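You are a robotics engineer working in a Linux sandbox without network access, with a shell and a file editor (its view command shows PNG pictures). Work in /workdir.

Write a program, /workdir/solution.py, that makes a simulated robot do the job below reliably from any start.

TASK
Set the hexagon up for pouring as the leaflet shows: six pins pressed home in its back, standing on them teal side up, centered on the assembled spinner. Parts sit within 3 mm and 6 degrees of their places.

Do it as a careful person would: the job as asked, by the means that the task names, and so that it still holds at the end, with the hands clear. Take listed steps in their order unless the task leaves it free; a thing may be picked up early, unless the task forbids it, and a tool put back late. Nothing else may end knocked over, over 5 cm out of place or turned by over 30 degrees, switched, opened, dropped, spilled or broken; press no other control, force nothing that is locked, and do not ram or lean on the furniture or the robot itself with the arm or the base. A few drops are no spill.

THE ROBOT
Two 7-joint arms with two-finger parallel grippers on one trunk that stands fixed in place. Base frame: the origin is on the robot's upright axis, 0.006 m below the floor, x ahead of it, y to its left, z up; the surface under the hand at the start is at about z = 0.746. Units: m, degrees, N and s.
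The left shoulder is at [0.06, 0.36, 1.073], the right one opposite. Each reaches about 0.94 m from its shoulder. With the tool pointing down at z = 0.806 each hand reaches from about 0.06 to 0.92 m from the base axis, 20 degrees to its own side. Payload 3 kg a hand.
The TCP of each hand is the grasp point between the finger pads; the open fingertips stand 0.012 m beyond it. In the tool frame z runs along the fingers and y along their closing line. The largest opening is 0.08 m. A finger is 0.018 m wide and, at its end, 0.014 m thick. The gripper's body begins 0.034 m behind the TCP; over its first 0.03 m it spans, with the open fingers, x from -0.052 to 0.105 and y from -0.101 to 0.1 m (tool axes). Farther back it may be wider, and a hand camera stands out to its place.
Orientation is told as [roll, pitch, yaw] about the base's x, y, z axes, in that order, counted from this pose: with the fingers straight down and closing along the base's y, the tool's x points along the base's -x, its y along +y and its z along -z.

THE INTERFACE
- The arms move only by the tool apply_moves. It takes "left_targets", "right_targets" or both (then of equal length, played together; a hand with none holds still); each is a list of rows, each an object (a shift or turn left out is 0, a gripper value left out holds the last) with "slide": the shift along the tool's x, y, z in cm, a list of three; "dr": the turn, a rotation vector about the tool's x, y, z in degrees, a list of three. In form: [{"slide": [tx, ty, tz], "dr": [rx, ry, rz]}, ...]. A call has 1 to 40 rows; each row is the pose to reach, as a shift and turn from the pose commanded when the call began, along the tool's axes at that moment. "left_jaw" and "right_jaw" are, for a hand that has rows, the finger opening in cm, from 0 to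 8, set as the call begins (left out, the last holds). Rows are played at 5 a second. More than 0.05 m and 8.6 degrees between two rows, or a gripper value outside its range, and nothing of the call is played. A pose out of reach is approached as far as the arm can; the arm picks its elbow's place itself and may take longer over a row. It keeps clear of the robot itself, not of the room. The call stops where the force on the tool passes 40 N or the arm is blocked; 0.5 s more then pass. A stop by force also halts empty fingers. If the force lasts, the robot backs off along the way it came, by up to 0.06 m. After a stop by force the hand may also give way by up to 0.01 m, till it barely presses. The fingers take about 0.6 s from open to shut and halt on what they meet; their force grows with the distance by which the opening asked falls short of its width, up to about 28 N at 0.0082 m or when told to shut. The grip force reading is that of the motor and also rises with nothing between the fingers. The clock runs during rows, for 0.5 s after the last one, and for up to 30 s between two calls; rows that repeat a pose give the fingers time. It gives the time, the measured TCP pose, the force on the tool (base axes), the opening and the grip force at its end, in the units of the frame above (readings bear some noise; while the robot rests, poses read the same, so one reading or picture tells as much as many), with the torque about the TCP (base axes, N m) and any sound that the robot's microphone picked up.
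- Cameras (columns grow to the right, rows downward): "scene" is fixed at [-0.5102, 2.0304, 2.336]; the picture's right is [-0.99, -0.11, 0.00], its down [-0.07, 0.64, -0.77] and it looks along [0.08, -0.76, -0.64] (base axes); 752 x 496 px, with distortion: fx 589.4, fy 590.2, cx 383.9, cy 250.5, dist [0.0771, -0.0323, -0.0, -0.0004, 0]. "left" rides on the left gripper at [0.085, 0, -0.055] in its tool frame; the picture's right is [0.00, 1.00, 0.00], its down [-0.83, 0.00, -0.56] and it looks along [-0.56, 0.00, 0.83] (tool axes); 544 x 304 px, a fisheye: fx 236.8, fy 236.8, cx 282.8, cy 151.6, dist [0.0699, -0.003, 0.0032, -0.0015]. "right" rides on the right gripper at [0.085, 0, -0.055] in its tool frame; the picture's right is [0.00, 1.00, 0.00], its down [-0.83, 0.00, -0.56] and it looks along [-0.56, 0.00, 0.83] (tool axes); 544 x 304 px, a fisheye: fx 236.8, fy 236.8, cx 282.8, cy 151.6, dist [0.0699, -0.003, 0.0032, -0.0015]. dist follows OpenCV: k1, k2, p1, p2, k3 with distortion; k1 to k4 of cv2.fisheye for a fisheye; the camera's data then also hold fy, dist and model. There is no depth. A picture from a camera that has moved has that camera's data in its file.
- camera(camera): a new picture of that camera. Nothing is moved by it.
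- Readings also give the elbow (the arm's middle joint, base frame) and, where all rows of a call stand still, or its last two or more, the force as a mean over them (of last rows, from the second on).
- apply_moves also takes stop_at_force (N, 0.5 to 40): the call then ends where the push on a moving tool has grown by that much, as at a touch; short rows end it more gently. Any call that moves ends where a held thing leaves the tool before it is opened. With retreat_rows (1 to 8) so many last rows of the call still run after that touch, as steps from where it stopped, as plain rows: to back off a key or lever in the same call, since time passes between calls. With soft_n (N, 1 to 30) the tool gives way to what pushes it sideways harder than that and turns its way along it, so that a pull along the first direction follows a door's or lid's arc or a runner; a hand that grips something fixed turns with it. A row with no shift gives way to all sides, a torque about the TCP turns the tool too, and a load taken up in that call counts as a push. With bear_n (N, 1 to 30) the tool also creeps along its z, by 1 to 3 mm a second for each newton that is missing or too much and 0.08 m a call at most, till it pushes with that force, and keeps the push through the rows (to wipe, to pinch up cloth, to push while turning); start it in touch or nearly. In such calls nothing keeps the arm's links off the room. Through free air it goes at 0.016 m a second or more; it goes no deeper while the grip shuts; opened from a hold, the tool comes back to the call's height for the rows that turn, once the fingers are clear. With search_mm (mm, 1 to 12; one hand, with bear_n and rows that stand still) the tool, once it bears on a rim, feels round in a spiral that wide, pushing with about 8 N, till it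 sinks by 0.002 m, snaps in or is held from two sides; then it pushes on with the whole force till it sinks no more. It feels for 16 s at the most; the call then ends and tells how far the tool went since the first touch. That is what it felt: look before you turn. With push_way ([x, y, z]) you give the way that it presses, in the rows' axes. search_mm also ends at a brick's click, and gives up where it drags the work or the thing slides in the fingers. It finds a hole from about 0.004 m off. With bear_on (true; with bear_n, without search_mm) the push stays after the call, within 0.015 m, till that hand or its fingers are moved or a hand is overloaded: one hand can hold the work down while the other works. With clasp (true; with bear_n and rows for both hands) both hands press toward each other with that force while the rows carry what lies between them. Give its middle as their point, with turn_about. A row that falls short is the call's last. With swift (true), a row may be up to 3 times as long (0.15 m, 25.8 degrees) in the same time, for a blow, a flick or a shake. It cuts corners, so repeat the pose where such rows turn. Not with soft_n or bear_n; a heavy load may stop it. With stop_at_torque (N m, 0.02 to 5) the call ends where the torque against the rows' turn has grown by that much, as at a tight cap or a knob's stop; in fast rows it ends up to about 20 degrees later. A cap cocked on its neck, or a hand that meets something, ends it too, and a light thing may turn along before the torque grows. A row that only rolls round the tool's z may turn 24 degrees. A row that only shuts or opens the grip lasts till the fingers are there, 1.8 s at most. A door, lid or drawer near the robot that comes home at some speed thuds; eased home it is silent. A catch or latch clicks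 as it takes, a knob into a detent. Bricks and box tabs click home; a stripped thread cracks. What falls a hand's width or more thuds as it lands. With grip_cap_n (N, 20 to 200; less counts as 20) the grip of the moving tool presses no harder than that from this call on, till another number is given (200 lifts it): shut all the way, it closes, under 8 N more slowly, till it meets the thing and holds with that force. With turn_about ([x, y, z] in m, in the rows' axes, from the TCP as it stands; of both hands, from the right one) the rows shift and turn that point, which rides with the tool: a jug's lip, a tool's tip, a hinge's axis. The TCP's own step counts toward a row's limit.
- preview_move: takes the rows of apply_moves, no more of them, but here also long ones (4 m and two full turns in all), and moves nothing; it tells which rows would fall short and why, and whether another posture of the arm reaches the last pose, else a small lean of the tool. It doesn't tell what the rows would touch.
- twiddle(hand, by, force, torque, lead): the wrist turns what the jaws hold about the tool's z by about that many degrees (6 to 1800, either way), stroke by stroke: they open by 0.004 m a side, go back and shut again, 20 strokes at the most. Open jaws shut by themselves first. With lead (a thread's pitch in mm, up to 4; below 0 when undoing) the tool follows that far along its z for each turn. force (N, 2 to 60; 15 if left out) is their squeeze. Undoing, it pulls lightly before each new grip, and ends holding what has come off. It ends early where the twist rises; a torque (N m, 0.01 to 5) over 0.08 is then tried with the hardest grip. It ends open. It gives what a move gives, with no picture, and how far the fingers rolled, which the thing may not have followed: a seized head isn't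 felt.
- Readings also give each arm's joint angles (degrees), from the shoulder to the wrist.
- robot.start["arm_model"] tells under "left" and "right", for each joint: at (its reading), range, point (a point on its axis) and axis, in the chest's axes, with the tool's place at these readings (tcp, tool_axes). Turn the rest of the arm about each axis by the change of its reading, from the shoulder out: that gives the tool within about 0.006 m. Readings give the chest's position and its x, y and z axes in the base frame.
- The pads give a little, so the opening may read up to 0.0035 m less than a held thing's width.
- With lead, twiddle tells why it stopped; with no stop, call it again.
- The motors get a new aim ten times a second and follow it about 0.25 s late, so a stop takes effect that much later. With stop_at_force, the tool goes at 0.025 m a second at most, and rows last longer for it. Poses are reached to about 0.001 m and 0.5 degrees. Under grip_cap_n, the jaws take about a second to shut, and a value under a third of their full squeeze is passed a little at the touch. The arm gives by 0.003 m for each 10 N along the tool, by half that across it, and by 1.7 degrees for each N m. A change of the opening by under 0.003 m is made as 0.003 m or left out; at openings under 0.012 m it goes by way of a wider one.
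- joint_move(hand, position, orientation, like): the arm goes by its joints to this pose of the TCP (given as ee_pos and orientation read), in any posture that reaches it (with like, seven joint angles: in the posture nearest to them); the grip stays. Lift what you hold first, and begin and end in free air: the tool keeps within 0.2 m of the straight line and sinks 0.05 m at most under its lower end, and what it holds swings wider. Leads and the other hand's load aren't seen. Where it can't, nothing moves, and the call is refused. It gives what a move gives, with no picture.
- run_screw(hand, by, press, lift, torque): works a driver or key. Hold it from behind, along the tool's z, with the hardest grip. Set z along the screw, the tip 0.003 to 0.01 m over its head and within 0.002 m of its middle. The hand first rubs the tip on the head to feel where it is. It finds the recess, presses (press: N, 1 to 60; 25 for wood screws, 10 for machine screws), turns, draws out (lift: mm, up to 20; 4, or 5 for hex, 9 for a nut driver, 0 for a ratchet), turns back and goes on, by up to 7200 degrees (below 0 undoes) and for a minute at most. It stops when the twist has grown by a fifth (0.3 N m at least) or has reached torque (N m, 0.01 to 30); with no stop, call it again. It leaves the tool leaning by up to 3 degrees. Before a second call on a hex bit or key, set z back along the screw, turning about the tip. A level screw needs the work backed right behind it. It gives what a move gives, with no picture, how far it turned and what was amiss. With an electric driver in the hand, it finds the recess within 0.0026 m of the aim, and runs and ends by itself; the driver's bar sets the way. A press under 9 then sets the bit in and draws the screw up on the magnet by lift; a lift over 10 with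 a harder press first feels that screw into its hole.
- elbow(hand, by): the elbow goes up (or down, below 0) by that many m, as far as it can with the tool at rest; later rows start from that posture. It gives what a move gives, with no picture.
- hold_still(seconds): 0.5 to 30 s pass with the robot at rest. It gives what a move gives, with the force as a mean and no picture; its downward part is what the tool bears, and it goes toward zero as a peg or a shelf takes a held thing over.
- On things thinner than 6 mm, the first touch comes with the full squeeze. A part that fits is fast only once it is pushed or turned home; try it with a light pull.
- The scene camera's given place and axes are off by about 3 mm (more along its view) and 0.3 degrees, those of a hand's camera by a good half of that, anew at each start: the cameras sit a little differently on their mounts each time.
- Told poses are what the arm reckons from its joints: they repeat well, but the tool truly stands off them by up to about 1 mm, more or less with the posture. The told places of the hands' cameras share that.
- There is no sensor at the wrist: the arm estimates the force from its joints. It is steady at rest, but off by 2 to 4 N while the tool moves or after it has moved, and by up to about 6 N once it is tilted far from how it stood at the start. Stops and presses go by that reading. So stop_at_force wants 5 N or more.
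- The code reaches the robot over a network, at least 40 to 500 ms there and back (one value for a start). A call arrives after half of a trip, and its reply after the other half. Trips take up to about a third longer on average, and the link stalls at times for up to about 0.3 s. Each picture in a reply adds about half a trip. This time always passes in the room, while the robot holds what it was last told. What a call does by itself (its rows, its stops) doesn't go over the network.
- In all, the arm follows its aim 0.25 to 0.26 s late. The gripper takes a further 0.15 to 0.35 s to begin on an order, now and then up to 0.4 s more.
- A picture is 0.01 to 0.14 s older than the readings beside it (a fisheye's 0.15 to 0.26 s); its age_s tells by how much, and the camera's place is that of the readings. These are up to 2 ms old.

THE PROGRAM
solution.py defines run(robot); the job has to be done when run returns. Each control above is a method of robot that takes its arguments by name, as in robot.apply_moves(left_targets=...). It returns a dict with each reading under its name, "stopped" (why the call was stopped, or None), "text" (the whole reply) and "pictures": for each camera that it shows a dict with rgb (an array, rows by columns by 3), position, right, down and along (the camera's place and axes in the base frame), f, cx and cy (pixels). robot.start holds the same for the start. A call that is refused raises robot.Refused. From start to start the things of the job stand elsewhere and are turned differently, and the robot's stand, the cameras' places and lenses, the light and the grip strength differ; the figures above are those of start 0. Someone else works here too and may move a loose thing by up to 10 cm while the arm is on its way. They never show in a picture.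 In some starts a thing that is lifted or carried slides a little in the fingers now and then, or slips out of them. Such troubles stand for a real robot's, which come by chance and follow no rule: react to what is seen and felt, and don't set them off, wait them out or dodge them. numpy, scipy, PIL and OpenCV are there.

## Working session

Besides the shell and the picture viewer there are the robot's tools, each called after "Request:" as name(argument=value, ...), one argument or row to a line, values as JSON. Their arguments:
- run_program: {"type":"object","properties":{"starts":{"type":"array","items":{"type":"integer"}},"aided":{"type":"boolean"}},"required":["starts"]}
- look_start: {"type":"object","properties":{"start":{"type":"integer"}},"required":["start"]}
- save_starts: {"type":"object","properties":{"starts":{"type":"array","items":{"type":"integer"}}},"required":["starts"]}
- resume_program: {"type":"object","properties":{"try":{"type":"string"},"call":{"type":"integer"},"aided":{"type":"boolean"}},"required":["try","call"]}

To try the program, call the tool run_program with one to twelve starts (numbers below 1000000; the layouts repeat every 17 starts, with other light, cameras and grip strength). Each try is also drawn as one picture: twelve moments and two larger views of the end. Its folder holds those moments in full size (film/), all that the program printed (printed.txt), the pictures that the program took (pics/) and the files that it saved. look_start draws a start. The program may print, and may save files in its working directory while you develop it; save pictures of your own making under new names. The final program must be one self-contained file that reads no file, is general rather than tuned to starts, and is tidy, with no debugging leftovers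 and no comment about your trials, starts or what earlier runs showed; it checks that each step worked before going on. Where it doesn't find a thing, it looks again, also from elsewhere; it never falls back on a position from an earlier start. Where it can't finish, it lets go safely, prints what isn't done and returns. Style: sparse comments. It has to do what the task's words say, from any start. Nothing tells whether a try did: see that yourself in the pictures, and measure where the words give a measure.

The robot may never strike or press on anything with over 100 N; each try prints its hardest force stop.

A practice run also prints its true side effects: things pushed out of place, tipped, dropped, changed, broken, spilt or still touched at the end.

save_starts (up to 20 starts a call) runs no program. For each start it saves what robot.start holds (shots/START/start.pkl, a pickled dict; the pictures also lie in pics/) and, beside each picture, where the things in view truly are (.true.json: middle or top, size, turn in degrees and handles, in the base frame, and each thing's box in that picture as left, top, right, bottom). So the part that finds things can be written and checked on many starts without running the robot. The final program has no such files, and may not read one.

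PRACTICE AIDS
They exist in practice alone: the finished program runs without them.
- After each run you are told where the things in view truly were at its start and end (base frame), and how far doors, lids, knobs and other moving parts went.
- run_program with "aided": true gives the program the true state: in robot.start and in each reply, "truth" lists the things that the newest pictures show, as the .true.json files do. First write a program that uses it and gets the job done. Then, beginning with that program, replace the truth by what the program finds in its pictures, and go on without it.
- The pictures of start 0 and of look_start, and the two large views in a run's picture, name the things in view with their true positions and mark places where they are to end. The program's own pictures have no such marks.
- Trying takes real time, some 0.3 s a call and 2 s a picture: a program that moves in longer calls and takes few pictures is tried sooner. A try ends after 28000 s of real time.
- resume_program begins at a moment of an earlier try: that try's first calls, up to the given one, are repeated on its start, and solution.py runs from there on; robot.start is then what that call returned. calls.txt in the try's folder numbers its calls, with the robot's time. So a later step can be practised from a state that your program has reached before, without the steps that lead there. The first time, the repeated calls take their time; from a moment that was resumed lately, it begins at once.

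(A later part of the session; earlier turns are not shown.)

View /workdir/m.png

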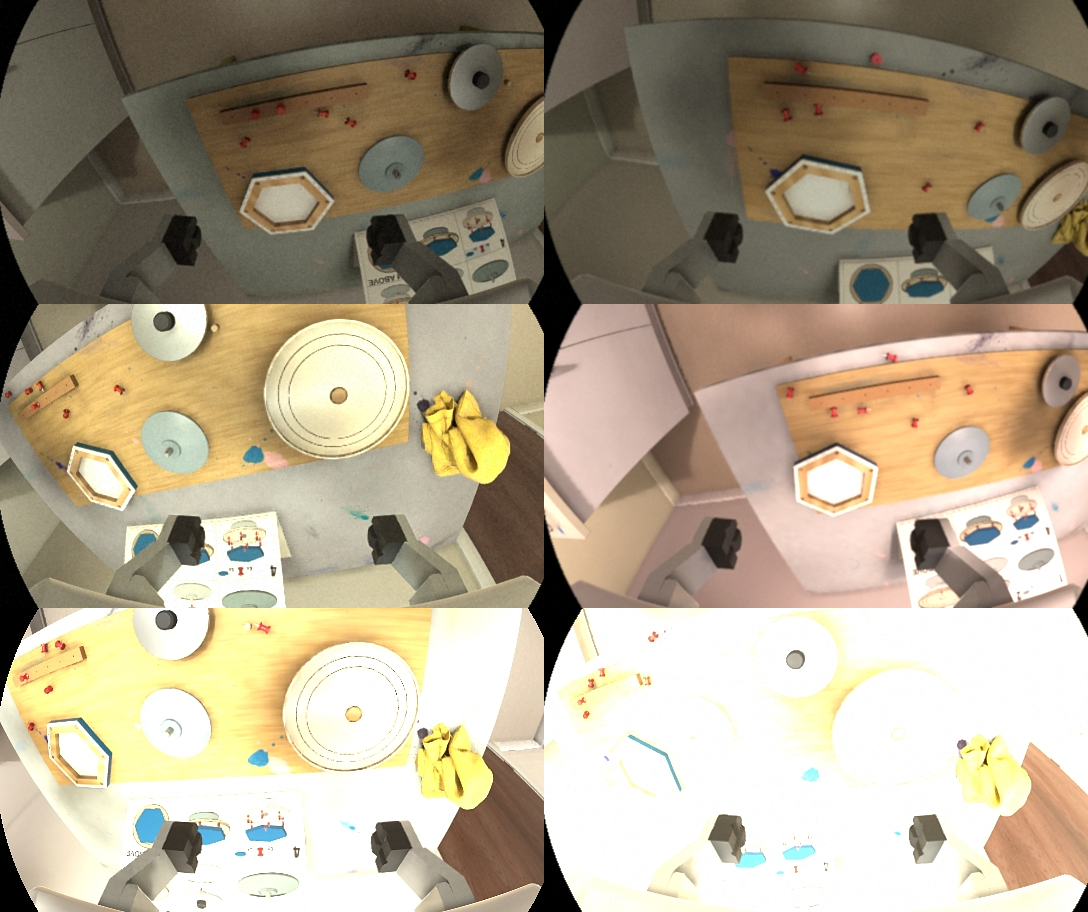

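Request:
run_program(
  starts=[313,210,315,10,443,444,445,446,447,448,449,450],
  aided=true,
)

```text
start 313: the program ran to its end; ended at 996 s after 510 calls; force stops 0; side effects: none; picture: runs/055_start313/film.png
truly, at the start (base frame, m): spinner foot middle [0.618, 0.035, 0.767], turned -85.0 degrees; small turntable disc middle [0.441, 0.067, 0.768], turned -74.0 degrees; round drip platter middle [0.593, 0.343, 0.768], turned -85.0 degrees; small hexagon panel middle [0.678, -0.236, 0.755], turned -90.0 degrees; jumbo pin middle [0.463, 0.197, 0.753], turned 64.0 degrees; jumbo pin middle [0.439, -0.178, 0.753], turned 57.0 degrees; jumbo pin middle [0.441, -0.224, 0.753], turned 167.0 degrees; jumbo pin middle [0.519, -0.245, 0.753], turned -77.0 degrees; jumbo pin middle [0.48, -0.3, 0.762], turned 95.0 degrees; jumbo pin middle [0.599, -0.371, 0.753], turned 128.0 degrees; spinner kit board middle [0.578, 0.032, 0.753], turned -85.0 degrees; spinner leaflet middle [0.893, 0.066, 0.871], turned -84.0 degrees
truly, at the end (base frame, m): spinner foot middle [0.618, 0.035, 0.767], turned -85.0 degrees; round drip platter middle [0.619, 0.037, 0.802], turned -83.0 degrees; small hexagon panel middle [0.618, 0.036, 0.825], turned -110.0 degrees; jumbo pin middle [0.589, -0.044, 0.812], turned 140.0 degrees; jumbo pin middle [0.534, 0.021, 0.813], turned 132.0 degrees; jumbo pin middle [0.674, -0.029, 0.813], turned 63.0 degrees; jumbo pin middle [0.648, 0.117, 0.812], turned 119.0 degrees; rumpled yellow t-shirt middle [0.711, 0.595, 0.774], its own corners (two of the hem, then the upper outer ends) [[0.705, 0.674, 0.74], [0.721, 0.603, 0.74], [0.623, 0.54, 0.739], [0.79, 0.656, 0.739]], the middle of its top edge [0.705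, 0.511, 0.743], 19% lying open

start 210: the program ran to its end; ended at 870 s after 452 calls; force stops 0; side effects: none; picture: runs/055_start210/film.png
truly, at the start (base frame, m): spinner foot middle [0.675, -0.02, 0.765], turned 105.0 degrees; small turntable disc middle [0.483, 0.092, 0.766], turned 152.0 degrees; round drip platter middle [0.593, 0.371, 0.766], turned -78.0 degrees; small hexagon panel middle [0.771, -0.225, 0.753], turned 39.0 degrees; jumbo pin middle [0.494, -0.035, 0.751], turned 73.0 degrees; jumbo pin middle [0.581, -0.123, 0.751], turned 65.0 degrees; jumbo pin middle [0.567, -0.171, 0.751], turned 84.0 degrees; jumbo pin middle [0.554, -0.234, 0.76], turned 102.0 degrees; jumbo pin middle [0.562, -0.273, 0.76], turned 102.0 degrees; jumbo pin middle [0.624, -0.298, 0.751], turned 146.0 degrees; spinner kit board middle [0.617, 0.065, 0.751], turned -78.0 degrees
truly, at the end (base frame, m): spinner foot middle [0.675, -0.02, 0.765], turned 105.0 degrees; round drip platter middle [0.675, -0.019, 0.8], turned -81.0 degrees; small hexagon panel middle [0.675, -0.019, 0.823], turned 69.0 degrees; jumbo pin middle [0.644, -0.098, 0.81], turned 93.0 degrees; jumbo pin middle [0.591, -0.032, 0.81], turned 13.0 degrees; rumpled yellow t-shirt middle [0.683, 0.652, 0.773], its own corners (two of the hem, then the upper outer ends) [[0.669, 0.73, 0.738], [0.693, 0.662, 0.738], [0.602, 0.588, 0.738], [0.754, 0.722, 0.738]], the middle of its top edge [0.687, 0.569, 0.742], 19% lying open

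start 315: the program ran to its end; ended at 1100 s after 517 calls; force stops 0; side effects: none; picture: runs/055_start315/film.png
truly, at the start (base frame, m): spinner foot middle [0.734, 0.122, 0.773], turned 175.0 degrees; small turntable disc middle [0.558, 0.147, 0.774], turned -21.0 degrees; round drip platter middle [0.741, 0.32, 0.774], turned -96.0 degrees; small hexagon panel middle [0.717, -0.235, 0.762], turned 14.0 degrees; jumbo pin middle [0.568, 0.016, 0.76], turned -26.0 degrees; jumbo pin middle [0.69, -0.045, 0.76], turned -30.0 degrees; jumbo pin middle [0.482, -0.16, 0.758], turned -169.0 degrees; jumbo pin middle [0.553, -0.232, 0.76], turned -179.0 degrees; jumbo pin middle [0.496, -0.25, 0.76], turned -119.0 degrees; jumbo pin middle [0.562, -0.276, 0.76], turned -165.0 degrees; spinner kit board middle [0.674, 0.038, 0.76], turned -96.0 degrees
truly, at the end (base frame, m): spinner foot middle [0.735, 0.123, 0.773], turned 175.0 degrees; round drip platter middle [0.735, 0.123, 0.806], turned -97.0 degrees; small hexagon panel middle [0.735, 0.123, 0.827], turned 141.0 degrees; jumbo pin middle [0.722, 0.045, 0.815], turned 118.0 degrees; jumbo pin middle [0.66, 0.095, 0.816], turned 82.0 degrees
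While setting the disc on the foot: the left hand was stopped: stopped in row 6 (left hand): the held thing left the tool; the commanded pose is now the measured one

start 10: the program ran to its end; ended at 938 s after 471 calls; force stops 1, the hardest at 40 N; side effects: none; picture: runs/055_start10/film.png
truly, at the start (base frame, m): spinner foot middle [0.687, 0.17, 0.776], turned -5.0 degrees; small turntable disc middle [0.503, 0.355, 0.776], turned -78.0 degrees; round drip platter middle [0.605, 0.522, 0.777], turned -78.0 degrees; small hexagon panel middle [0.759, -0.093, 0.764], turned -1.0 degrees; jumbo pin middle [0.553, 0.143, 0.763], turned -137.0 degrees; jumbo pin middle [0.616, 0.048, 0.763], turned 2.0 degrees; jumbo pin middle [0.507, -0.011, 0.756], turned 166.0 degrees; jumbo pin middle [0.599, -0.045, 0.763], turned -80.0 degrees; jumbo pin middle [0.606, -0.097, 0.763], turned -171.0 degrees; jumbo pin middle [0.563, -0.169, 0.763], turned -13.0 degrees; spinner kit board middle [0.628, 0.234, 0.763], turned -78.0 degrees; spinner leaflet middle [0.941, 0.293, 0.882], turned -75.0 degrees
truly, at the end (base frame, m): spinner foot middle [0.688, 0.17, 0.776], turned -5.0 degrees; round drip platter middle [0.688, 0.17, 0.808], turned -81.0 degrees; small hexagon panel middle [0.689, 0.17, 0.83], turned -97.0 degrees; jumbo pin middle [0.679, 0.091, 0.818], turned 119.0 degrees; jumbo pin middle [0.615, 0.138, 0.818], turned 113.0 degrees

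start 443: the program ran to its end; ended at 1017 s after 534 calls; force stops 0; side effects: none; picture: runs/055_start443/film.png
truly, at the start (base frame, m): spinner foot middle [0.532, 0.108, 0.757], turned 16.0 degrees; small turntable disc middle [0.473, 0.274, 0.758], turned -83.0 degrees; round drip platter middle [0.591, 0.435, 0.758], turned -83.0 degrees; small hexagon panel middle [0.735, -0.141, 0.746], turned -8.0 degrees; jumbo pin middle [0.437, -0.031, 0.737], turned 158.0 degrees; jumbo pin middle [0.539, -0.065, 0.744], turned 100.0 degrees; jumbo pin middle [0.473, -0.11, 0.744], turned 143.0 degrees; jumbo pin middle [0.532, -0.136, 0.744], turned 130.0 degrees; jumbo pin middle [0.555, -0.192, 0.744], turned 87.0 degrees; jumbo pin middle [0.504, -0.257, 0.744], turned 26.0 degrees; spinner kit board middle [0.588, 0.142, 0.744], turned -83.0 degrees
truly, at the end (base frame, m): spinner foot middle [0.533, 0.108, 0.757], turned 16.0 degrees; round drip platter middle [0.534, 0.109, 0.79], turned -82.0 degrees; small hexagon panel middle [0.534, 0.109, 0.812], turned 133.0 degrees; jumbo pin middle [0.51, 0.032, 0.801], turned 44.0 degrees; jumbo pin middle [0.589, 0.049, 0.8], turned 32.0 degrees; jumbo pin middle [0.456, 0.091, 0.8], turned 96.0 degrees; rumpled yellow t-shirt middle [0.698, 0.709, 0.766], its own corners (two of the hem, then the upper outer ends) [[0.69, 0.788, 0.732], [0.708, 0.718, 0.732], [0.612, 0.651, 0.731], [0.775, 0.773, 0.731]], the middle of its top edge [0.695, 0.626, 0.735], 19% lying open

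start 444: the program ran to its end; ended at 1158 s after 518 calls; force stops 1, the hardest at 61 N; side effects: none; picture: runs/055_start444/film.png
truly, at the start (base frame, m): spinner foot middle [0.685, 0.051, 0.777], turned -11.0 degrees; small turntable disc middle [0.543, 0.141, 0.778], turned -105.0 degrees; round drip platter middle [0.717, 0.25, 0.778], turned -105.0 degrees; small hexagon panel middle [0.633, -0.282, 0.765], turned -116.0 degrees; jumbo pin middle [0.56, -0.081, 0.764], turned 172.0 degrees; jumbo pin middle [0.436, -0.19, 0.772], turned 75.0 degrees; jumbo pin middle [0.426, -0.228, 0.772], turned 75.0 degrees; jumbo pin middle [0.416, -0.265, 0.772], turned 75.0 degrees; jumbo pin middle [0.384, -0.281, 0.764], turned 34.0 degrees; jumbo pin middle [0.42, -0.344, 0.764], turned -71.0 degrees; spinner kit board middle [0.603, -0.03, 0.764], turned -105.0 degrees
truly, at the end (base frame, m): spinner foot middle [0.686, 0.051, 0.777], turned -11.0 degrees; round drip platter middle [0.686, 0.051, 0.811], turned -104.0 degrees; small hexagon panel middle [0.686, 0.051, 0.834], turned -106.0 degrees; jumbo pin middle [0.605, 0.031, 0.822], turned 111.0 degrees; jumbo pin middle [0.663, -0.029, 0.821], turned 80.0 degrees
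While pressing the six pins home: the right hand was stopped: stopped in row 1 (left hand): the held thing left the tool; the commanded pose is now the measured one
While pressing the six pins home: the right hand was stopped: stopped in row 10 (right hand): the held thing left the tool; the commanded pose is now the measured one

start 445: the program ran to its end; ended at 1590 s after 747 calls; force stops 1, the hardest at 40 N; side effects: none; picture: runs/055_start445/film.png
truly, at the start (base frame, m): spinner foot middle [0.544, 0.206, 0.77], turned -99.0 degrees; small turntable disc middle [0.336, 0.246, 0.77], turned -170.0 degrees; round drip platter middle [0.452, 0.485, 0.771], turned -76.0 degrees; small hexagon panel middle [0.628, -0.011, 0.758], turned -44.0 degrees; jumbo pin middle [0.435, 0.129, 0.756], turned -124.0 degrees; jumbo pin middle [0.463, -0.026, 0.756], turned -44.0 degrees; jumbo pin middle [0.403, -0.076, 0.756], turned -157.0 degrees; jumbo pin middle [0.436, -0.102, 0.764], turned 104.0 degrees; jumbo pin middle [0.405, -0.129, 0.756], turned 97.0 degrees; jumbo pin middle [0.403, -0.23, 0.748], turned -166.0 degrees; spinner kit board middle [0.486, 0.189, 0.756], turned -76.0 degrees
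truly, at the end (base frame, m): spinner foot middle [0.544, 0.206, 0.77], turned -99.0 degrees; round drip platter middle [0.545, 0.206, 0.803], turned -140.0 degrees; small hexagon panel middle [0.544, 0.206, 0.825], turned 9.0 degrees; jumbo pin middle [0.596, 0.143, 0.813], turned -127.0 degrees; jumbo pin middle [0.515, 0.13, 0.813], turned -108.0 degrees; rumpled yellow t-shirt middle [0.528, 0.752, 0.778], its own corners (two of the hem, then the upper outer ends) [[0.51, 0.83, 0.744], [0.537, 0.762, 0.744], [0.45, 0.685, 0.743], [0.596, 0.825, 0.743]], the middle of its top edge [0.535, 0.669, 0.747], 19% lying open
While standing the hexagon on the platter's middle: the left hand was stopped: stopped in row 15 (left hand): the held thing left the tool; the commanded pose is now the measured one
While standing the hexagon on the platter's middle: the fingers did not get the hexagon's edge
While standing the hexagon on the platter's middle: the fingers did not get the hexagon's edge
While standing the hexagon on the platter's middle: the fingers did not get the hexagon's edge
While standing the hexagon on the platter's middle: the fingers did not get the hexagon's edge
While standing the hexagon on the platter's middle: the fingers did not get the hexagon's edge
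While standing the hexagon on the platter's middle: the fingers did not get the hexagon's edge
While standing the hexagon on the platter's middle: the right hand was stopped: out of reach
While standing the hexagon on the platter's middle: the right hand was stopped: out of reach

start 446: the program ran to its end; ended at 1317 s after 605 calls; force stops 0; side effects: none; picture: runs/055_start446/film.png
truly, at the start (base frame, m): spinner foot middle [0.649, 0.105, 0.759], turned 49.0 degrees; small turntable disc middle [0.507, 0.264, 0.76], turned -79.0 degrees; round drip platter middle [0.614, 0.436, 0.76], turned -79.0 degrees; small hexagon panel middle [0.765, -0.15, 0.747], turned -54.0 degrees; jumbo pin middle [0.505, -0.019, 0.746], turned -176.0 degrees; jumbo pin middle [0.595, -0.054, 0.746], turned 130.0 degrees; jumbo pin middle [0.529, -0.119, 0.746], turned -155.0 degrees; jumbo pin middle [0.595, -0.138, 0.746], turned 166.0 degrees; jumbo pin middle [0.555, -0.175, 0.746], turned -29.0 degrees; jumbo pin middle [0.632, -0.227, 0.746], turned -93.0 degrees; spinner kit board middle [0.634, 0.138, 0.746], turned -79.0 degrees
truly, at the end (base frame, m): spinner foot middle [0.65, 0.106, 0.759], turned 50.0 degrees; round drip platter middle [0.65, 0.106, 0.793], turned -82.0 degrees; small hexagon panel middle [0.649, 0.105, 0.816], turned -44.0 degrees; jumbo pin middle [0.63, 0.025, 0.804], turned 111.0 degrees; jumbo pin middle [0.57, 0.082, 0.803], turned 109.0 degrees; rumpled yellow t-shirt middle [0.709, 0.692, 0.768], its own corners (two of the hem, then the upper outer ends) [[0.697, 0.771, 0.733], [0.719, 0.701, 0.733], [0.626, 0.631, 0.733], [0.782, 0.76, 0.733]], the middle of its top edge [0.71, 0.609, 0.736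], 19% lying open
While pressing the six pins home: the pin is not in the right hand

start 447: the program ran to its end; ended at 858 s after 440 calls; force stops 0; side effects: none; picture: runs/055_start447/film.png
truly, at the start (base frame, m): spinner foot middle [0.582, 0.101, 0.763], turned 99.0 degrees; small turntable disc middle [0.378, 0.204, 0.764], turned 114.0 degrees; round drip platter middle [0.511, 0.439, 0.764], turned -79.0 degrees; small hexagon panel middle [0.623, -0.153, 0.751], turned -78.0 degrees; jumbo pin middle [0.49, -0.036, 0.749], turned -77.0 degrees; jumbo pin middle [0.45, -0.083, 0.758], turned 101.0 degrees; jumbo pin middle [0.458, -0.121, 0.758], turned 101.0 degrees; jumbo pin middle [0.496, -0.129, 0.749], turned 159.0 degrees; jumbo pin middle [0.502, -0.245, 0.749], turned -14.0 degrees; jumbo pin middle [0.451, -0.285, 0.749], turned 131.0 degrees; spinner kit board middle [0.531, 0.136, 0.749], turned -79.0 degrees; spinner leaflet middle [0.892, 0.246, 0.868], turned -63.0 degrees
truly, at the end (base frame, m): spinner foot middle [0.582, 0.101, 0.763], turned 99.0 degrees; round drip platter middle [0.582, 0.102, 0.797], turned -112.0 degrees; small hexagon panel middle [0.583, 0.102, 0.82], turned -167.0 degrees; jumbo pin middle [0.559, 0.022, 0.808], turned 70.0 degrees; jumbo pin middle [0.64, 0.041, 0.807], turned 20.0 degrees; jumbo pin middle [0.502, 0.083, 0.807], turned 79.0 degrees; rumpled yellow t-shirt middle [0.594, 0.709, 0.771], its own corners (two of the hem, then the upper outer ends) [[0.579, 0.787, 0.736], [0.603, 0.718, 0.737], [0.513, 0.645, 0.736], [0.665, 0.779, 0.736]], the middle of its top edge [0.597, 0.626, 0.74], 19% lying open

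start 448: the program ran to its end; ended at 912 s after 452 calls; force stops 1, the hardest at 40 N; side effects: none; picture: runs/055_start448/film.png
truly, at the start (base frame, m): spinner foot middle [0.675, -0.02, 0.765], turned 105.0 degrees; small turntable disc middle [0.483, 0.092, 0.766], turned 152.0 degrees; round drip platter middle [0.593, 0.372, 0.766], turned -78.0 degrees; small hexagon panel middle [0.771, -0.225, 0.753], turned 39.0 degrees; jumbo pin middle [0.494, -0.034, 0.751], turned 73.0 degrees; jumbo pin middle [0.581, -0.123, 0.751], turned 65.0 degrees; jumbo pin middle [0.567, -0.171, 0.751], turned 84.0 degrees; jumbo pin middle [0.554, -0.234, 0.76], turned 102.0 degrees; jumbo pin middle [0.563, -0.273, 0.76], turned 102.0 degrees; jumbo pin middle [0.624, -0.298, 0.751], turned 146.0 degrees; spinner kit board middle [0.617, 0.065, 0.751], turned -78.0 degrees
truly, at the end (base frame, m): spinner foot middle [0.675, -0.019, 0.765], turned 105.0 degrees; round drip platter middle [0.676, -0.019, 0.8], turned -80.0 degrees; small hexagon panel middle [0.677, -0.018, 0.823], turned 68.0 degrees; jumbo pin middle [0.645, -0.097, 0.81], turned 81.0 degrees; jumbo pin middle [0.593, -0.03, 0.81], turned 16.0 degrees; rumpled yellow t-shirt middle [0.683, 0.653, 0.773], its own corners (two of the hem, then the upper outer ends) [[0.668, 0.731, 0.738], [0.693, 0.662, 0.738], [0.602, 0.588, 0.738], [0.754, 0.723, 0.738]], the middle of its top edge [0.687, 0.569, 0.742], 19% lying open

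start 449: the program ran to its end; ended at 1011 s after 527 calls; force stops 0; side effects: none; picture: runs/055_start449/film.png
truly, at the start (base frame, m): spinner foot middle [0.618, 0.035, 0.767], turned -85.0 degrees; small turntable disc middle [0.441, 0.067, 0.768], turned -74.0 degrees; round drip platter middle [0.593, 0.343, 0.768], turned -85.0 degrees; small hexagon panel middle [0.678, -0.236, 0.755], turned -90.0 degrees; jumbo pin middle [0.463, 0.197, 0.753], turned 64.0 degrees; jumbo pin middle [0.439, -0.178, 0.753], turned 57.0 degrees; jumbo pin middle [0.441, -0.223, 0.753], turned 167.0 degrees; jumbo pin middle [0.519, -0.245, 0.753], turned -77.0 degrees; jumbo pin middle [0.48, -0.3, 0.762], turned 95.0 degrees; jumbo pin middle [0.599, -0.371, 0.753], turned 128.0 degrees; spinner kit board middle [0.578, 0.032, 0.753], turned -85.0 degrees
truly, at the end (base frame, m): spinner foot middle [0.618, 0.035, 0.767], turned -85.0 degrees; round drip platter middle [0.619, 0.036, 0.802], turned -82.0 degrees; small hexagon panel middle [0.619, 0.036, 0.825], turned -110.0 degrees; jumbo pin middle [0.589, -0.044, 0.812], turned 136.0 degrees; jumbo pin middle [0.534, 0.022, 0.813], turned 129.0 degrees; rumpled yellow t-shirt middle [0.711, 0.595, 0.774], its own corners (two of the hem, then the upper outer ends) [[0.705, 0.674, 0.74], [0.721, 0.603, 0.74], [0.623, 0.54, 0.739], [0.789, 0.656, 0.739]], the middle of its top edge [0.705, 0.512, 0.743], 19% lying open
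While setting the disc on the foot: the disc has moved

start 450: the program ran to its end; ended at 1082 s after 522 calls; force stops 1, the hardest at 40 N; side effects: none; picture: runs/055_start450/film.png
truly, at the start (base frame, m): spinner foot middle [0.526, -0.118, 0.759], turned 129.0 degrees; small turntable disc middle [0.503, 0.055, 0.76], turned -100.0 degrees; round drip platter middle [0.668, 0.178, 0.76], turned -100.0 degrees; small hexagon panel middle [0.616, -0.409, 0.747], turned -157.0 degrees; jumbo pin middle [0.429, -0.019, 0.746], turned 167.0 degrees; jumbo pin middle [0.472, -0.29, 0.746], turned -60.0 degrees; jumbo pin middle [0.439, -0.328, 0.746], turned -160.0 degrees; jumbo pin middle [0.391, -0.351, 0.746], turned 158.0 degrees; jumbo pin middle [0.368, -0.406, 0.746], turned -54.0 degrees; jumbo pin middle [0.419, -0.484, 0.746], turned -109.0 degrees; spinner kit board middle [0.577, -0.111, 0.746], turned -100.0 degrees; rumpled yellow t-shirt middle [0.848, 0.4, 0.767], its own corners (two of the hem, then the upper outer ends) [[0.862, 0.478, 0.733], [0.86, 0.405, 0.733], [0.749, 0.369, 0.732], [0.939, 0.439, 0.732]], the middle of its top edge [0.821, 0.321, 0.736], 19% lying open
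truly, at the end (base frame, m): spinner foot middle [0.526, -0.118, 0.759], turned 129.0 degrees; small turntable disc middle [0.526, -0.118, 0.783], turned -100.0 degrees; round drip platter middle [0.527, -0.117, 0.793], turned -98.0 degrees; small hexagon panel middle [0.526, -0.117, 0.816], turned -126.0 degrees; jumbo pin middle [0.609, -0.125, 0.804], turned 56.0 degrees; jumbo pin middle [0.561, -0.193, 0.804], turned 13.0 degrees; jumbo pin middle [0.492, -0.041, 0.804], turned -14.0 degrees; jumbo pin middle [0.478, -0.185, 0.804], turned 69.0 degrees; jumbo pin middle [0.443, -0.109, 0.804], turned 67.0 degrees
```

```bash
cd /workdir && python3 dev/audit.py 'runs/055_*'
```

```text
055_start10 472 {'snap': 6} six@ 467 stray 0 ([1.0, 0.0, 22.0], 180, 0)
055_start210 453 {'snap': 6} six@ 448 stray 0 ([0.0, 0.0, 23.0], 180, 0)
055_start313 511 {'snap': 6} six@ 507 stray 0 ([-1.0, -1.0, 23.0], 180, 0)
055_start315 518 {'snap': 6} six@ 473 stray 0 ([0.0, 0.0, 21.0], 180, 0)
055_start443 535 {'snap': 6} six@ 505 stray 0 ([0.0, 0.0, 22.0], 180, 0)
055_start444 519 {'snap': 6} six@ 463 stray 0 ([0.0, 0.0, 23.0], 180, 0)
055_start445 748 {'snap': 6, 'thud': 3} six@ 743 stray 0 ([-1.0, 0.0, 22.0], 180, 0)
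055_start446 606 {'snap': 6} six@ 575 stray 0 ([-1.0, -1.0, 23.0], 180, 0)
055_start447 441 {'snap': 6} six@ 437 stray 0 ([1.0, 0.0, 23.0], 180, 0)
055_start448 453 {'snap': 6} six@ 448 stray 0 ([1.0, 1.0, 23.0], 180, 0)
055_start449 528 {'snap': 6} six@ 524 stray 0 ([0.0, 0.0, 23.0], 180, 0)
055_start450 523 {'snap': 6} six@ 519 stray 0 ([-1.0, 0.0, 23.0], 180, 0)
```

```bash
cd /workdir && ls && ls runs | tail -15 && python3 dev/y10.py runs/055_start444 && wc -l src/*.py
```

```text
__pycache__
dev
m.png
m2.png
pics
runs
shots
solution.py
src
start0
truth.py
054_start440
054_start441
054_start442
055_start10
055_start210
055_start313
055_start315
055_start443
055_start444
055_start445
055_start446
055_start447
055_start448
055_start449
055_start450
{'at': [9.82, -2.19, 4.77, 120.42, 0.21, 61.75, 14.47], 'range': [[-164.0, 164.0], [-99.0, 99.0], [-164.0, 164.0], [6.0, 174.0], [-164.0, 164.0], [-33.0, 179.0], [-209.0, 119.0]], 'point': [[0.06, 0.36, 0.0], [0.06, 0.36, 0.0], [0.0481, 0.3621, 0.3158], [0.1279, 0.3413, 0.3189], [0.4932, 0.2466, 0.2099], [0.4932, 0.2466, 0.2099], [0.5784, 0.2246, 0.103]], 'axis': [[0.0, 0.0, -1.0], [0.1705, 0.9854, 0.0], [0.0376, -0.0065, -0.9993], [0.2518, 0.9678, 0.0032], [-0.853, 0.2204, 0.4731], [0.2501, 0.9682, -0.0001], [-0.0003, 0.0001, 1.0]], 'slides': [False, False, False, False, False, False, False], 'tcp': [0.5784, 0.2246, 0.003], 'tool_axes': [[-1.0, 0.0001, -0.0003], [0.0001, 1.0, -0.0001], [0.0003, -0.0001, -1.0]]}
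055_start444 328 right row 1  t at 61 N (t rows 5 [0. 0. 0.] [0. 0. 0.] {'right_jaw': 0.0}
      [0.4153, -0.2645, 0.782] [0.1, 0.0, 60.3] [28.0, 13.9, -8.8, 159.4, 17.2, 7.2, -57.9] [-0.8, 0.1, 1.2] 0.0218
      [0.4154, -0.2645, 0.7829] [0.0, 0.0, 60.3] [28.2, 13.7, -9.0, 159.5, 17.1, 7.3, -57.7] [0.0, 0.6, -0.6] 0.0112
   224 src/a_geom.py
   188 src/b_rig.py
   202 src/c_kit.py
   176 src/d_pins.py
   384 src/e_bench.py
   498 src/f_pins.py
   151 src/g_spinner.py
   288 src/h_stand.py
    30 src/i_run.py
  2141 total
```

```bash
cd /workdir && ls runs/055_start444 runs/055_start445 && cat runs/055_start444/printed.txt | tail -30 && echo ------- && cat runs/055_start445/printed.txt | tail -30
```

```text
runs/055_start444:
calls.txt
film
film.png
log.txt
pics
printed.txt
rec.pkl
solution.py
state_mount_disc.pkl
state_mount_platter.pkl
state_set_pins.pkl
state_stand_hexagon.pkl
state_survey.pkl
state_trouble132.pkl
state_trouble184.pkl

runs/055_start445:
calls.txt
film
film.png
log.txt
pics
printed.txt
rec.pkl
solution.py
state_mount_disc.pkl
state_mount_platter.pkl
state_set_pins.pkl
state_stand_hexagon.pkl
state_survey.pkl
state_trouble448.pkl
state_trouble476.pkl
state_trouble505.pkl
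state_trouble534.pkl
state_trouble563.pkl
state_trouble592.pkl
state_trouble623.pkl
state_trouble666.pkl
state_trouble709.pkl
While pressing the six pins home: the right hand was stopped: stopped in row 1 (left hand): the held thing left the tool; the commanded pose is now the measured one
While pressing the six pins home: the right hand was stopped: stopped in row 10 (right hand): the held thing left the tool; the commanded pose is now the measured one
-------
While standing the hexagon on the platter's middle: the left hand was stopped: stopped in row 15 (left hand): the held thing left the tool; the commanded pose is now the measured one
While standing the hexagon on the platter's middle: the fingers did not get the hexagon's edge
While standing the hexagon on the platter's middle: the fingers did not get the hexagon's edge
While standing the hexagon on the platter's middle: the fingers did not get the hexagon's edge
While standing the hexagon on the platter's middle: the fingers did not get the hexagon's edge
While standing the hexagon on the platter's middle: the fingers did not get the hexagon's edge
While standing the hexagon on the platter's middle: the fingers did not get the hexagon's edge
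While standing the hexagon on the platter's middle: the right hand was stopped: out of reach
While standing the hexagon on the platter's middle: the right hand was stopped: out of reach
```

```bash
cd /workdir && cat src/h_stand.py src/i_run.py
```

```text
# ---------------------------------------------------------------- standing the hexagon up

ACROSS, AHEAD = vec(0, -1, 0), vec(1, 0, 0)
HANDOVER_LEAN = 55
BITE, FINGER, RUN_UP = 0.014, 0.014, 0.0055


def roll(bench, hand, x):
    """Rolls a hand that lies level until its x points that way, with the camera passing over the top."""
    p, R = bench.rig.aim[hand]
    side = np.cross(R[:, 2], UP)
    by = np.degrees(np.arctan2(x @ side, x[2]) - np.arctan2(R[:, 0] @ side, R[2, 0]))
    bench.follow(hand, [(p, turn(R[:, 2], a) @ R) for a in np.linspace(0, by, int(abs(by) / 6) + 2)[1:]])


def face_eyes(hand, c):
    p, R = eye(c, 0.21, 55 * SIDE[hand], 0)
    return [(p + d * R[:, 1], R) for d in (-0.03, 0.03)]


def midair(bench, hand):
    """Where a hand can hold the hexagon out to the other one, with open table under it."""
    def worth(c):
        helping = face_eyes(other(hand), c) + [(c + 0.083 * way, DOWNWARD)]
        stretch = max(span(hand, c - 0.083 * way, axes(way, UP)), *(span(other(hand), *pose) for pose in helping))
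        return min(apart(c, platter.p), 0.26) + MM * board.local(c)[1] - 10 * max(stretch, 0.66) + 10 * min(c @ way, 0)

    board, platter, way = bench.parts["board"], bench.parts["platter"], SIDE[hand] * ACROSS
    places = board.at(np.mgrid[-300:361:15, -60:61:15, 0:1].reshape(3, -1).T) + 0.19 * UP
    return max(places, key=worth)


def out_from_under(bench, panel):
    """How far the hexagon has to go sideways before it can rise past the platter."""
    platter = bench.parts["platter"]
    corners = panel.at(hexagon(APOTHEM))
    under = min(corners, key=lambda corner: apart(corner, platter.p))[2] < platter.p[2] - 0.005
    return under * unit(at_height(panel.p - platter.p, 0)) * max(0.0, 0.216 * bench.scale - apart(panel.p, platter.p))


def lift_hexagon(bench):
    """The right hand lifts the hexagon; returns it in the tool's frame."""
    panel = bench.refind("hexagon", "right", **LOOSELY if bench.setbacks else {})[0]
    grips = pin_grips(panel)[::2]
    costs = 0.02 * wrist_turns("right", grips) + [10 * apart(p, SHOULDER["right"]) - 100 * p[2] for p, _ in grips]
    grip = bench.best_pose("right", grips, BY_PIN["opening"], ["hexagon"], costs, enough=8)[0]
    if grip is None:
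        raise Trouble("the hexagon can't be got at")
    bench.pick("right", grip, name="hexagon", **BY_PIN)
    held, out = panel.in_tool(bench.rig.pose("right")), out_from_under(bench, panel)
    bench.go("right", [(grip[0] + d, grip[1]) for d in (0.006 * UP, 0.006 * UP + out, 0.09 * UP + out)], step=0.012, rest=0)
    return held


def turn_over(bench, held):
    """The left hand takes the edge of the hexagon, which hangs from the right one; returns its face in that hand."""
    rig, mm = bench.rig, MM * bench.scale
    middle, lean = midair(bench, "left"), turn(ACROSS, HANDOVER_LEAN)
    inside, level = held.at(-THICK / 2 * UP), axes(-UP, ACROSS)
    bench.go("right", [(middle - R @ inside, R) for R in (level, lean @ level)], step=0.02, about=inside, rest=2)
    bench.fly("left", middle - 0.16 * ACROSS, axes(ACROSS, UP), 0.05, rest=0)
    roll(bench, "left", lean @ AHEAD)
    back = look_at_held(bench, "right", held)[1]
    way = max(BAR_WAYS @ back.R.T, key=lambda side: side @ ACROSS)
    log("hanging", np.round((back.at(-THICK / 2 * UP) - middle) / MM, 1), np.round(way @ lean, 3), np.round(back.R[:, 2] @ lean, 3))
    REC.tr("panel"), log(back.at(-THICK / 2 * UP))
    p, R = back.at(-THICK / 2 * UP) - way * (APOTHEM * mm - BITE + TIPS), axes(way, np.cross(back.R[:, 2], way))
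    if norm(back.p - middle) > 0.035 or R[:, 0] @ lean @ AHEAD < 0.94:
        raise Trouble("the hexagon hangs askew")
    bench.go_exactly("left", p - 0.025 * way, R, step=0.02)
    if not bench.holds("right") or bench.lower("left", p) > 3 * MM:
        raise Trouble("the left hand can't get at the hexagon's edge")
    face = Part(SHAPES["face"], back.at(-THICK * UP), back.R @ np.diag([1, -1, -1]), bench.scale).in_tool(rig.pose("left"))
    if not 0.007 < bench.shut("left", lambda: set_down(bench, "left", face), squeeze=0.004) < 0.02 or rig.snaps < 6:
        bench.release("left", 0.05)
        raise Trouble("the left hand did not get the hexagon's edge")
    snap("both")
    bench.release("right", BY_PIN["opening"])
    del bench.parts["hexagon"]
    p, R = rig.aim["right"]
    bench.step_by("right", -0.03 * R[:, 2], step=0.01, rest=0)
    bench.go("right", [(p + 0.12 * ACROSS - 0.08 * R[:, 2], R), (middle + 0.22 * ACROSS + 0.14 * UP, down(0))], rest=0)
    bench.park("right")
    roll(bench, "left", -AHEAD)
    snap("rolled")
    return face


def measure_face(bench, hand, face):
    """Looks with the other hand at how the hexagon sits in this one."""
    expected, views = face.in_room(bench.rig.pose(hand)), []
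    for pose in face_eyes(other(hand), expected.p):
        bench.go(other(hand), [(eased(other(hand), *pose), pose[1])], jaw=0.08, rest=2)
        views.append(bench.rig.look(other(hand)))
    bench.work_with(hand)
    guesses = [expected, Plan(views, expected.p[2]).search(expected.shape, bench.scale)]
    seen = max((guess.fitted(views, (10, 7, 5, 3, 2), rise=5, tilt=5) for guess in guesses), key=lambda part: part.share)
    log("face in hand", np.round((seen.p - expected.p) / MM, 1), np.round(seen.R[:, 2], 3), round(wrap(bearing(seen.R[:, 0]), 60), 1), round(seen.share, 2))
    REC.tr("panel"), log(seen.at(-THICK / 2 * UP))
    if seen.share < 0.55 or not bench.holds(hand):
        raise Trouble("the hexagon is not in the hand")
    return seen.in_tool(bench.rig.pose(hand))


def setting_down(bench, face, way):
    """The hand's poses: with the far pins on the platter, with the near edge on its lower finger, and clear."""
    platter, mm = bench.parts["platter"], MM * bench.scale
    axis = np.cross(UP, way)
    p, R = placing(face, axes(way, axis * face.R[1, 2]), platter.p + (THICK + STILT) * mm * UP)
    stood = face.in_room((p, R))
    pivot = platter.p + way * (((stood.at(HOLE_PLACES) - platter.p) @ way).max() + 5.8 * mm)
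    near = face.R @ BAR_WAYS[(BAR_WAYS @ face.R[2]).argmin()]
    edge = (APOTHEM * mm + near @ face.p) / near[2]
    contact = vec(0, -0.025 * np.sign(R[2, 1]), edge)
    S, steep = turn(axis, 15), turn(axis, 45) @ R
    drop = (TIPS - edge + FINGER) * np.sqrt(0.5) + 1.5 * MM - STILT * mm
    q = at_height(p + edge * R[:, 2] - 5 * MM * way, platter.p[2] + STILT * mm + max(drop, 0)) - steep @ contact
    return [(pivot + S @ (p - pivot), S @ R), (q, steep), (q - (max(drop, 0) + 1.5 * MM) * way, steep)], contact


def set_down(bench, hand, face):
    """The gripper is too wide to lay the hexagon level: it tips it on to its far pins, then lets it slide off a finger."""
    rig, platter = bench.rig, bench.parts["platter"]

    def room(plan):
        gap = bench.hand_clearance(plan[0], 0.05, ["platter", "disc", "foot", "face"]).min()
        return min(gap, 10) + 100 * all(in_reach(hand, *pose) for pose in plan[0])

    ways = heading(bearing(platter.p - SHOULDER[hand]) - SIDE[hand] * vec(50, 35, 65, 20, 80))
    ((p, R), tipped, clear), contact = max((setting_down(bench, face, way) for way in ways), key=room)
    bench.work_with(hand)
    if face.in_room(rig.aim[hand]).R[2, 2] < 0.9 and abs(rig.aim[hand][1][2, 2]) < 0.3:
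        roll(bench, hand, -AHEAD)
    bench.go(hand, [(p + 0.06 * UP, R)], step=0.02, rest=0)
    bench.go_exactly(hand, p + 0.012 * UP, R, step=0.01)
    bench.lower(hand, p - 2 * MM * UP)
    bench.parts["face"] = Part(face.shape, platter.p + (THICK + STILT) * MM * bench.scale * UP,
                               face.in_room(placing(face, R, ORIGIN)).R, bench.scale)
    snap("tilted")
    bench.release(hand, 0.028)
    rig.grip(hand, 0.05)
    snap("50")
    bench.go(hand, [tipped], step=0.005, about=contact)
    snap("tipped")
    bench.go(hand, [clear], step=0.003)
    bench.step_by(hand, -0.04 * clear[1][:, 2], step=0.006, rest=0)
    bench.step_by(hand, 0.06 * UP, rest=0)
    snap("away")


def nudging_pose(bench, hand, face, side):
    """Shut fingertips just off one of the hexagon's sides; on a far side the hand leans back."""
    edge = face.p + side * APOTHEM * MM * bench.scale
    leans = [turn(np.cross(edge - SHOULDER[hand], UP), a) for a in (0, 8, 16, 24)]
    poses = [(edge + S @ side * 8.7 * MM + RUN_UP * side, S @ axes(-UP, sign * side)) for S in leans for sign in (-1, 1)]
    costs = 0.01 * wrist_turns(hand, poses) + [0.2 * tilt_of(R[:, 2]) for _, R in poses]
    return bench.best_pose(hand, poses, 0, costs=costs)[0]


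def nudge(bench, face, off, extra):
    """Pushes on one of the hexagon's sides to take out most of the offset; returns that side."""
    sides = sorted(unit(BAR_WAYS @ face.R.T * vec(1, 1, 0)), key=lambda side: -side @ off)
    for side, hand in product(sides[:2], (nearer_hand(face.p), other(nearer_hand(face.p)))):
        pose = nudging_pose(bench, hand, face, side)
        if pose:
            bench.work_with(hand)
            bench.fly(hand, pose[0] + 0.025 * UP, pose[1], jaw=0, under=0)
            bench.go_exactly(hand, *pose, step=0.008)
            bench.lower(hand, pose[0] - side * (RUN_UP + side @ off + extra))
            bench.step_by(hand, 0.006 * side, step=0.004, rest=0)
            bench.step_by(hand, 0.04 * UP, step=0.02, rest=0)
            face.p = face.p - side * (side @ off)
            return side
    return ORIGIN


def scooping(face, way, side, pitch, bite):
    """Poses that get the lower of the open fingers under one side and raise it, till the jaws can shut on it."""
    feet = face.at(HOLE_PLACES[HOLE_PLACES @ way < -1] - 5.8 * way - (THICK + STILT) * UP)
    pivot, edge = feet[feet[:, 2].argmin()], face.at(APOTHEM * way - THICK * UP)
    level, inward, along = levelling(face.R[:, 2]), -face.R @ way, face.R @ np.cross(way, UP)
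    R = axes(inward, side * along)
    first, last = turn(along, pitch + np.degrees(np.arcsin(inward[2]))) @ R, level @ turn(along, pitch) @ R
    rise, twist = (Rotation.from_matrix(S).as_rotvec() for S in (level @ turn(along, pitch - 11), last @ first.T))
    poses = []
    for t in np.linspace(0, 1, 18) ** 1.5:
        S, Q = Rotation.from_rotvec(t * rise).as_matrix(), Rotation.from_rotvec(t * twist).as_matrix() @ first
        contact = vec(0, -0.04 * side, TIPS - bite - t * (BITE + 3 * MM - bite))
        poses.append((pivot + S @ (edge + MM * inward - pivot) - Q @ contact, Q))
    return [(poses[0][0] - (bite + 6 * MM) * inward, first)] + poses


def scoop(bench, face):
    """Picks up a hexagon that has fallen teal side up; returns the hand and the face in it."""
    options = []
    for hand, way, side, pitch, bite in product(HANDS, BAR_WAYS, (1, -1), (52, 60), (7 * MM, 12 * MM)):
        poses = scooping(face, way, side, pitch, bite)
        p, R = poses[1]
        beyond = bench.parts["board"].local(face.at(-140 * way))
        if (face.R @ way)[2] > -0.1 and beyond[1] > -BOARD_HALF[1] and in_reach(hand, p, R):
            room = min(bench.best_pose(hand, [pose], 0.08, ["face"])[1] for pose in poses[:2] + poses[6::6])
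            ease = 3 * R[:, 2] @ unit(at_height(p - SHOULDER[hand], 0)) - 0.01 * abs(wrist_turn(hand, p, R))
            options.append((room + ease + 0.4 * bite / MM - 0.1 * pitch - 10 * abs(R[2, 0]), hand, way, side, poses))
    score, hand, way, side, poses = max(options, key=lambda option: option[0], default=[-np.inf] * 5)
    if score == -np.inf:
        raise Trouble("the fallen hexagon can't be got at")
    (p, R), (q, Q) = poses[0], poses[-1]
    log("scoop", hand, R[:, 2], R[:, 0], round(score, 1), sum(o[0] > -np.inf for o in options))
    bench.work_with(hand)
    bench.fly(hand, p + 0.04 * UP, R, 0.08, under=0)
    bench.go_exactly(hand, p + 0.008 * UP, R, step=0.012)
    bench.lower(hand, p)
    bench.lower(hand, poses[1][0])
    snap("under")
    bench.follow(hand, poses[2:] + poses[-1:])
    snap("raised")
    turned = axes(vec(0, side, 0), -UP) @ axes(UP, way).T
    held = Part(face.shape, vec(0, side * THICK / 2, APOTHEM) * MM * bench.scale + (TIPS - BITE) * UP, turned, bench.scale)
    bench.rig.grip(hand, 0.04)
    if not 0.007 < bench.shut(hand, lambda: set_down(bench, hand, held), squeeze=0.004) < 0.02:
        bench.release(hand, 0.08)
        raise Trouble("the fingers did not get the hexagon's edge")
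    snap("shut")
    R = axes(SIDE[hand] * ACROSS, side * SIDE[hand] * AHEAD)
    middle = midair(bench, hand)
    high = at_height(q + Q @ held.p, middle[2])
    bench.go(hand, [(high - Q @ held.p, Q), (middle - R @ held.p, R)], step=0.015, about=held.p, rest=2)
    return hand, held


def centre_hexagon(bench):
    side, extra = ORIGIN, 0.0
    for attempt in range(8):
        platter = bench.parts["platter"]
        face, views = bench.refind("face", nearer_hand(bench.parts["face"].p), slant=0, **LOOSELY)
        for view in views:
            view.blind |= cv2.dilate(view.teal.astype(np.uint8), np.ones((5, 5), np.uint8)) > 0
        rim = Part(SHAPES["rim"], platter.at(PLATTER_RIM * UP), platter.R, bench.scale).measured(views, scale=0.004)
        if rim.share < 0.8:
            rim = Plan(views, rim.p[2]).search(rim.shape, bench.scale).measured(views, scale=0.004)
        if rim.share > 0.7:
            platter.p = at_height(rim.p, platter.p[2])
        off = at_height(face.p - platter.p, 0)
        high = (face.p[2] - platter.p[2]) / MM - (THICK + STILT) * bench.scale
        log("centred?", np.round(off / MM, 1), round(high, 1), round(tilt_of(face.R[:, 2]), 1), round(face.share, 2), "rim", round(rim.share, 2), platter.p)
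        REC.tr("panel"), REC.tr("platter")
        level = abs(high) < 3 and tilt_of(face.R[:, 2]) < 3
        if norm(off) < (1 + 0.15 * attempt) * MM:
            if not level or bench.rig.snaps < 6:
                raise Trouble("the hexagon does not stand level on six fast pins")
            return
        if norm(off) < 0.012 or (level and norm(off) < 0.018):
            extra = np.clip(extra + 0.7 * side @ off, -MM, 2.5 * MM)
            side = nudge(bench, face, off, extra)
        else:
            hand, held = scoop(bench, face)
            set_down(bench, hand, measure_face(bench, hand, held))
    raise Trouble("the hexagon is not centred")


def find_fallen(bench):
    """Finds a hexagon that has left the hands: by its teal face, or else by the pins in its back."""
    views = bench.overview()
    name, c = "face", bench.teal_middle(views)
    if c is None:
        pins = [c for view in views for c in red_spots(view, bench.top + 0.04) if on_table(bench.parts["board"], c)]
        if not pins:
            raise Trouble("the hexagon is not to be seen")
        name, c = "hexagon", middle_of_most(np.array(pins))
    log("fallen", name, c), REC.tr("panel"), REC.tr("platter")
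    bench.parts = {key: part for key, part in bench.parts.items() if key not in ("hexagon", "face")}
    bench.parts[name] = Part(SHAPES[name], c, np.eye(3), bench.scale)
    bench.refind(name, nearer_hand(c), slant=0, **LOOSELY)


def stand_hexagon(bench):
    if bench.setbacks:
        find_fallen(bench)
    if "hexagon" in bench.parts:
        if bench.rig.snaps < 6:
            set_pins(bench)
        if bench.setbacks:
            mount_platter(bench)
        face = turn_over(bench, lift_hexagon(bench))
        set_down(bench, "left", measure_face(bench, "left", face))
    centre_hexagon(bench)


# ---------------------------------------------------------------- the job

STEPS = {Bench.survey: "finding the parts", set_pins: "pressing the six pins home",
         mount_disc: "setting the disc on the foot", mount_platter: "setting the platter on the disc",
         stand_hexagon: "standing the hexagon on the platter's middle"}


def work(bench, todo):
    while todo and bench.setbacks < 14:
        try:
            todo[0](bench)
            bench.setbacks = 0
            checkpoint(bench, todo[0].__name__)
            todo.pop(0)
        except (Trouble, bench.rig.robot.Refused) as trouble:
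            print(f"While {STEPS[todo[0]]}: {trouble}")
            log("TROUBLE", trouble)
            bench.setbacks += 1
            bench.clear_hands()
            checkpoint(bench, f"trouble{REC.n}")


def run(robot):
    bench, todo = Bench(robot), list(STEPS)
    work(bench, todo)
    bench.clear_hands()
    if todo:
        print("Not done: " + "; ".join(STEPS[step] for step in todo))
```

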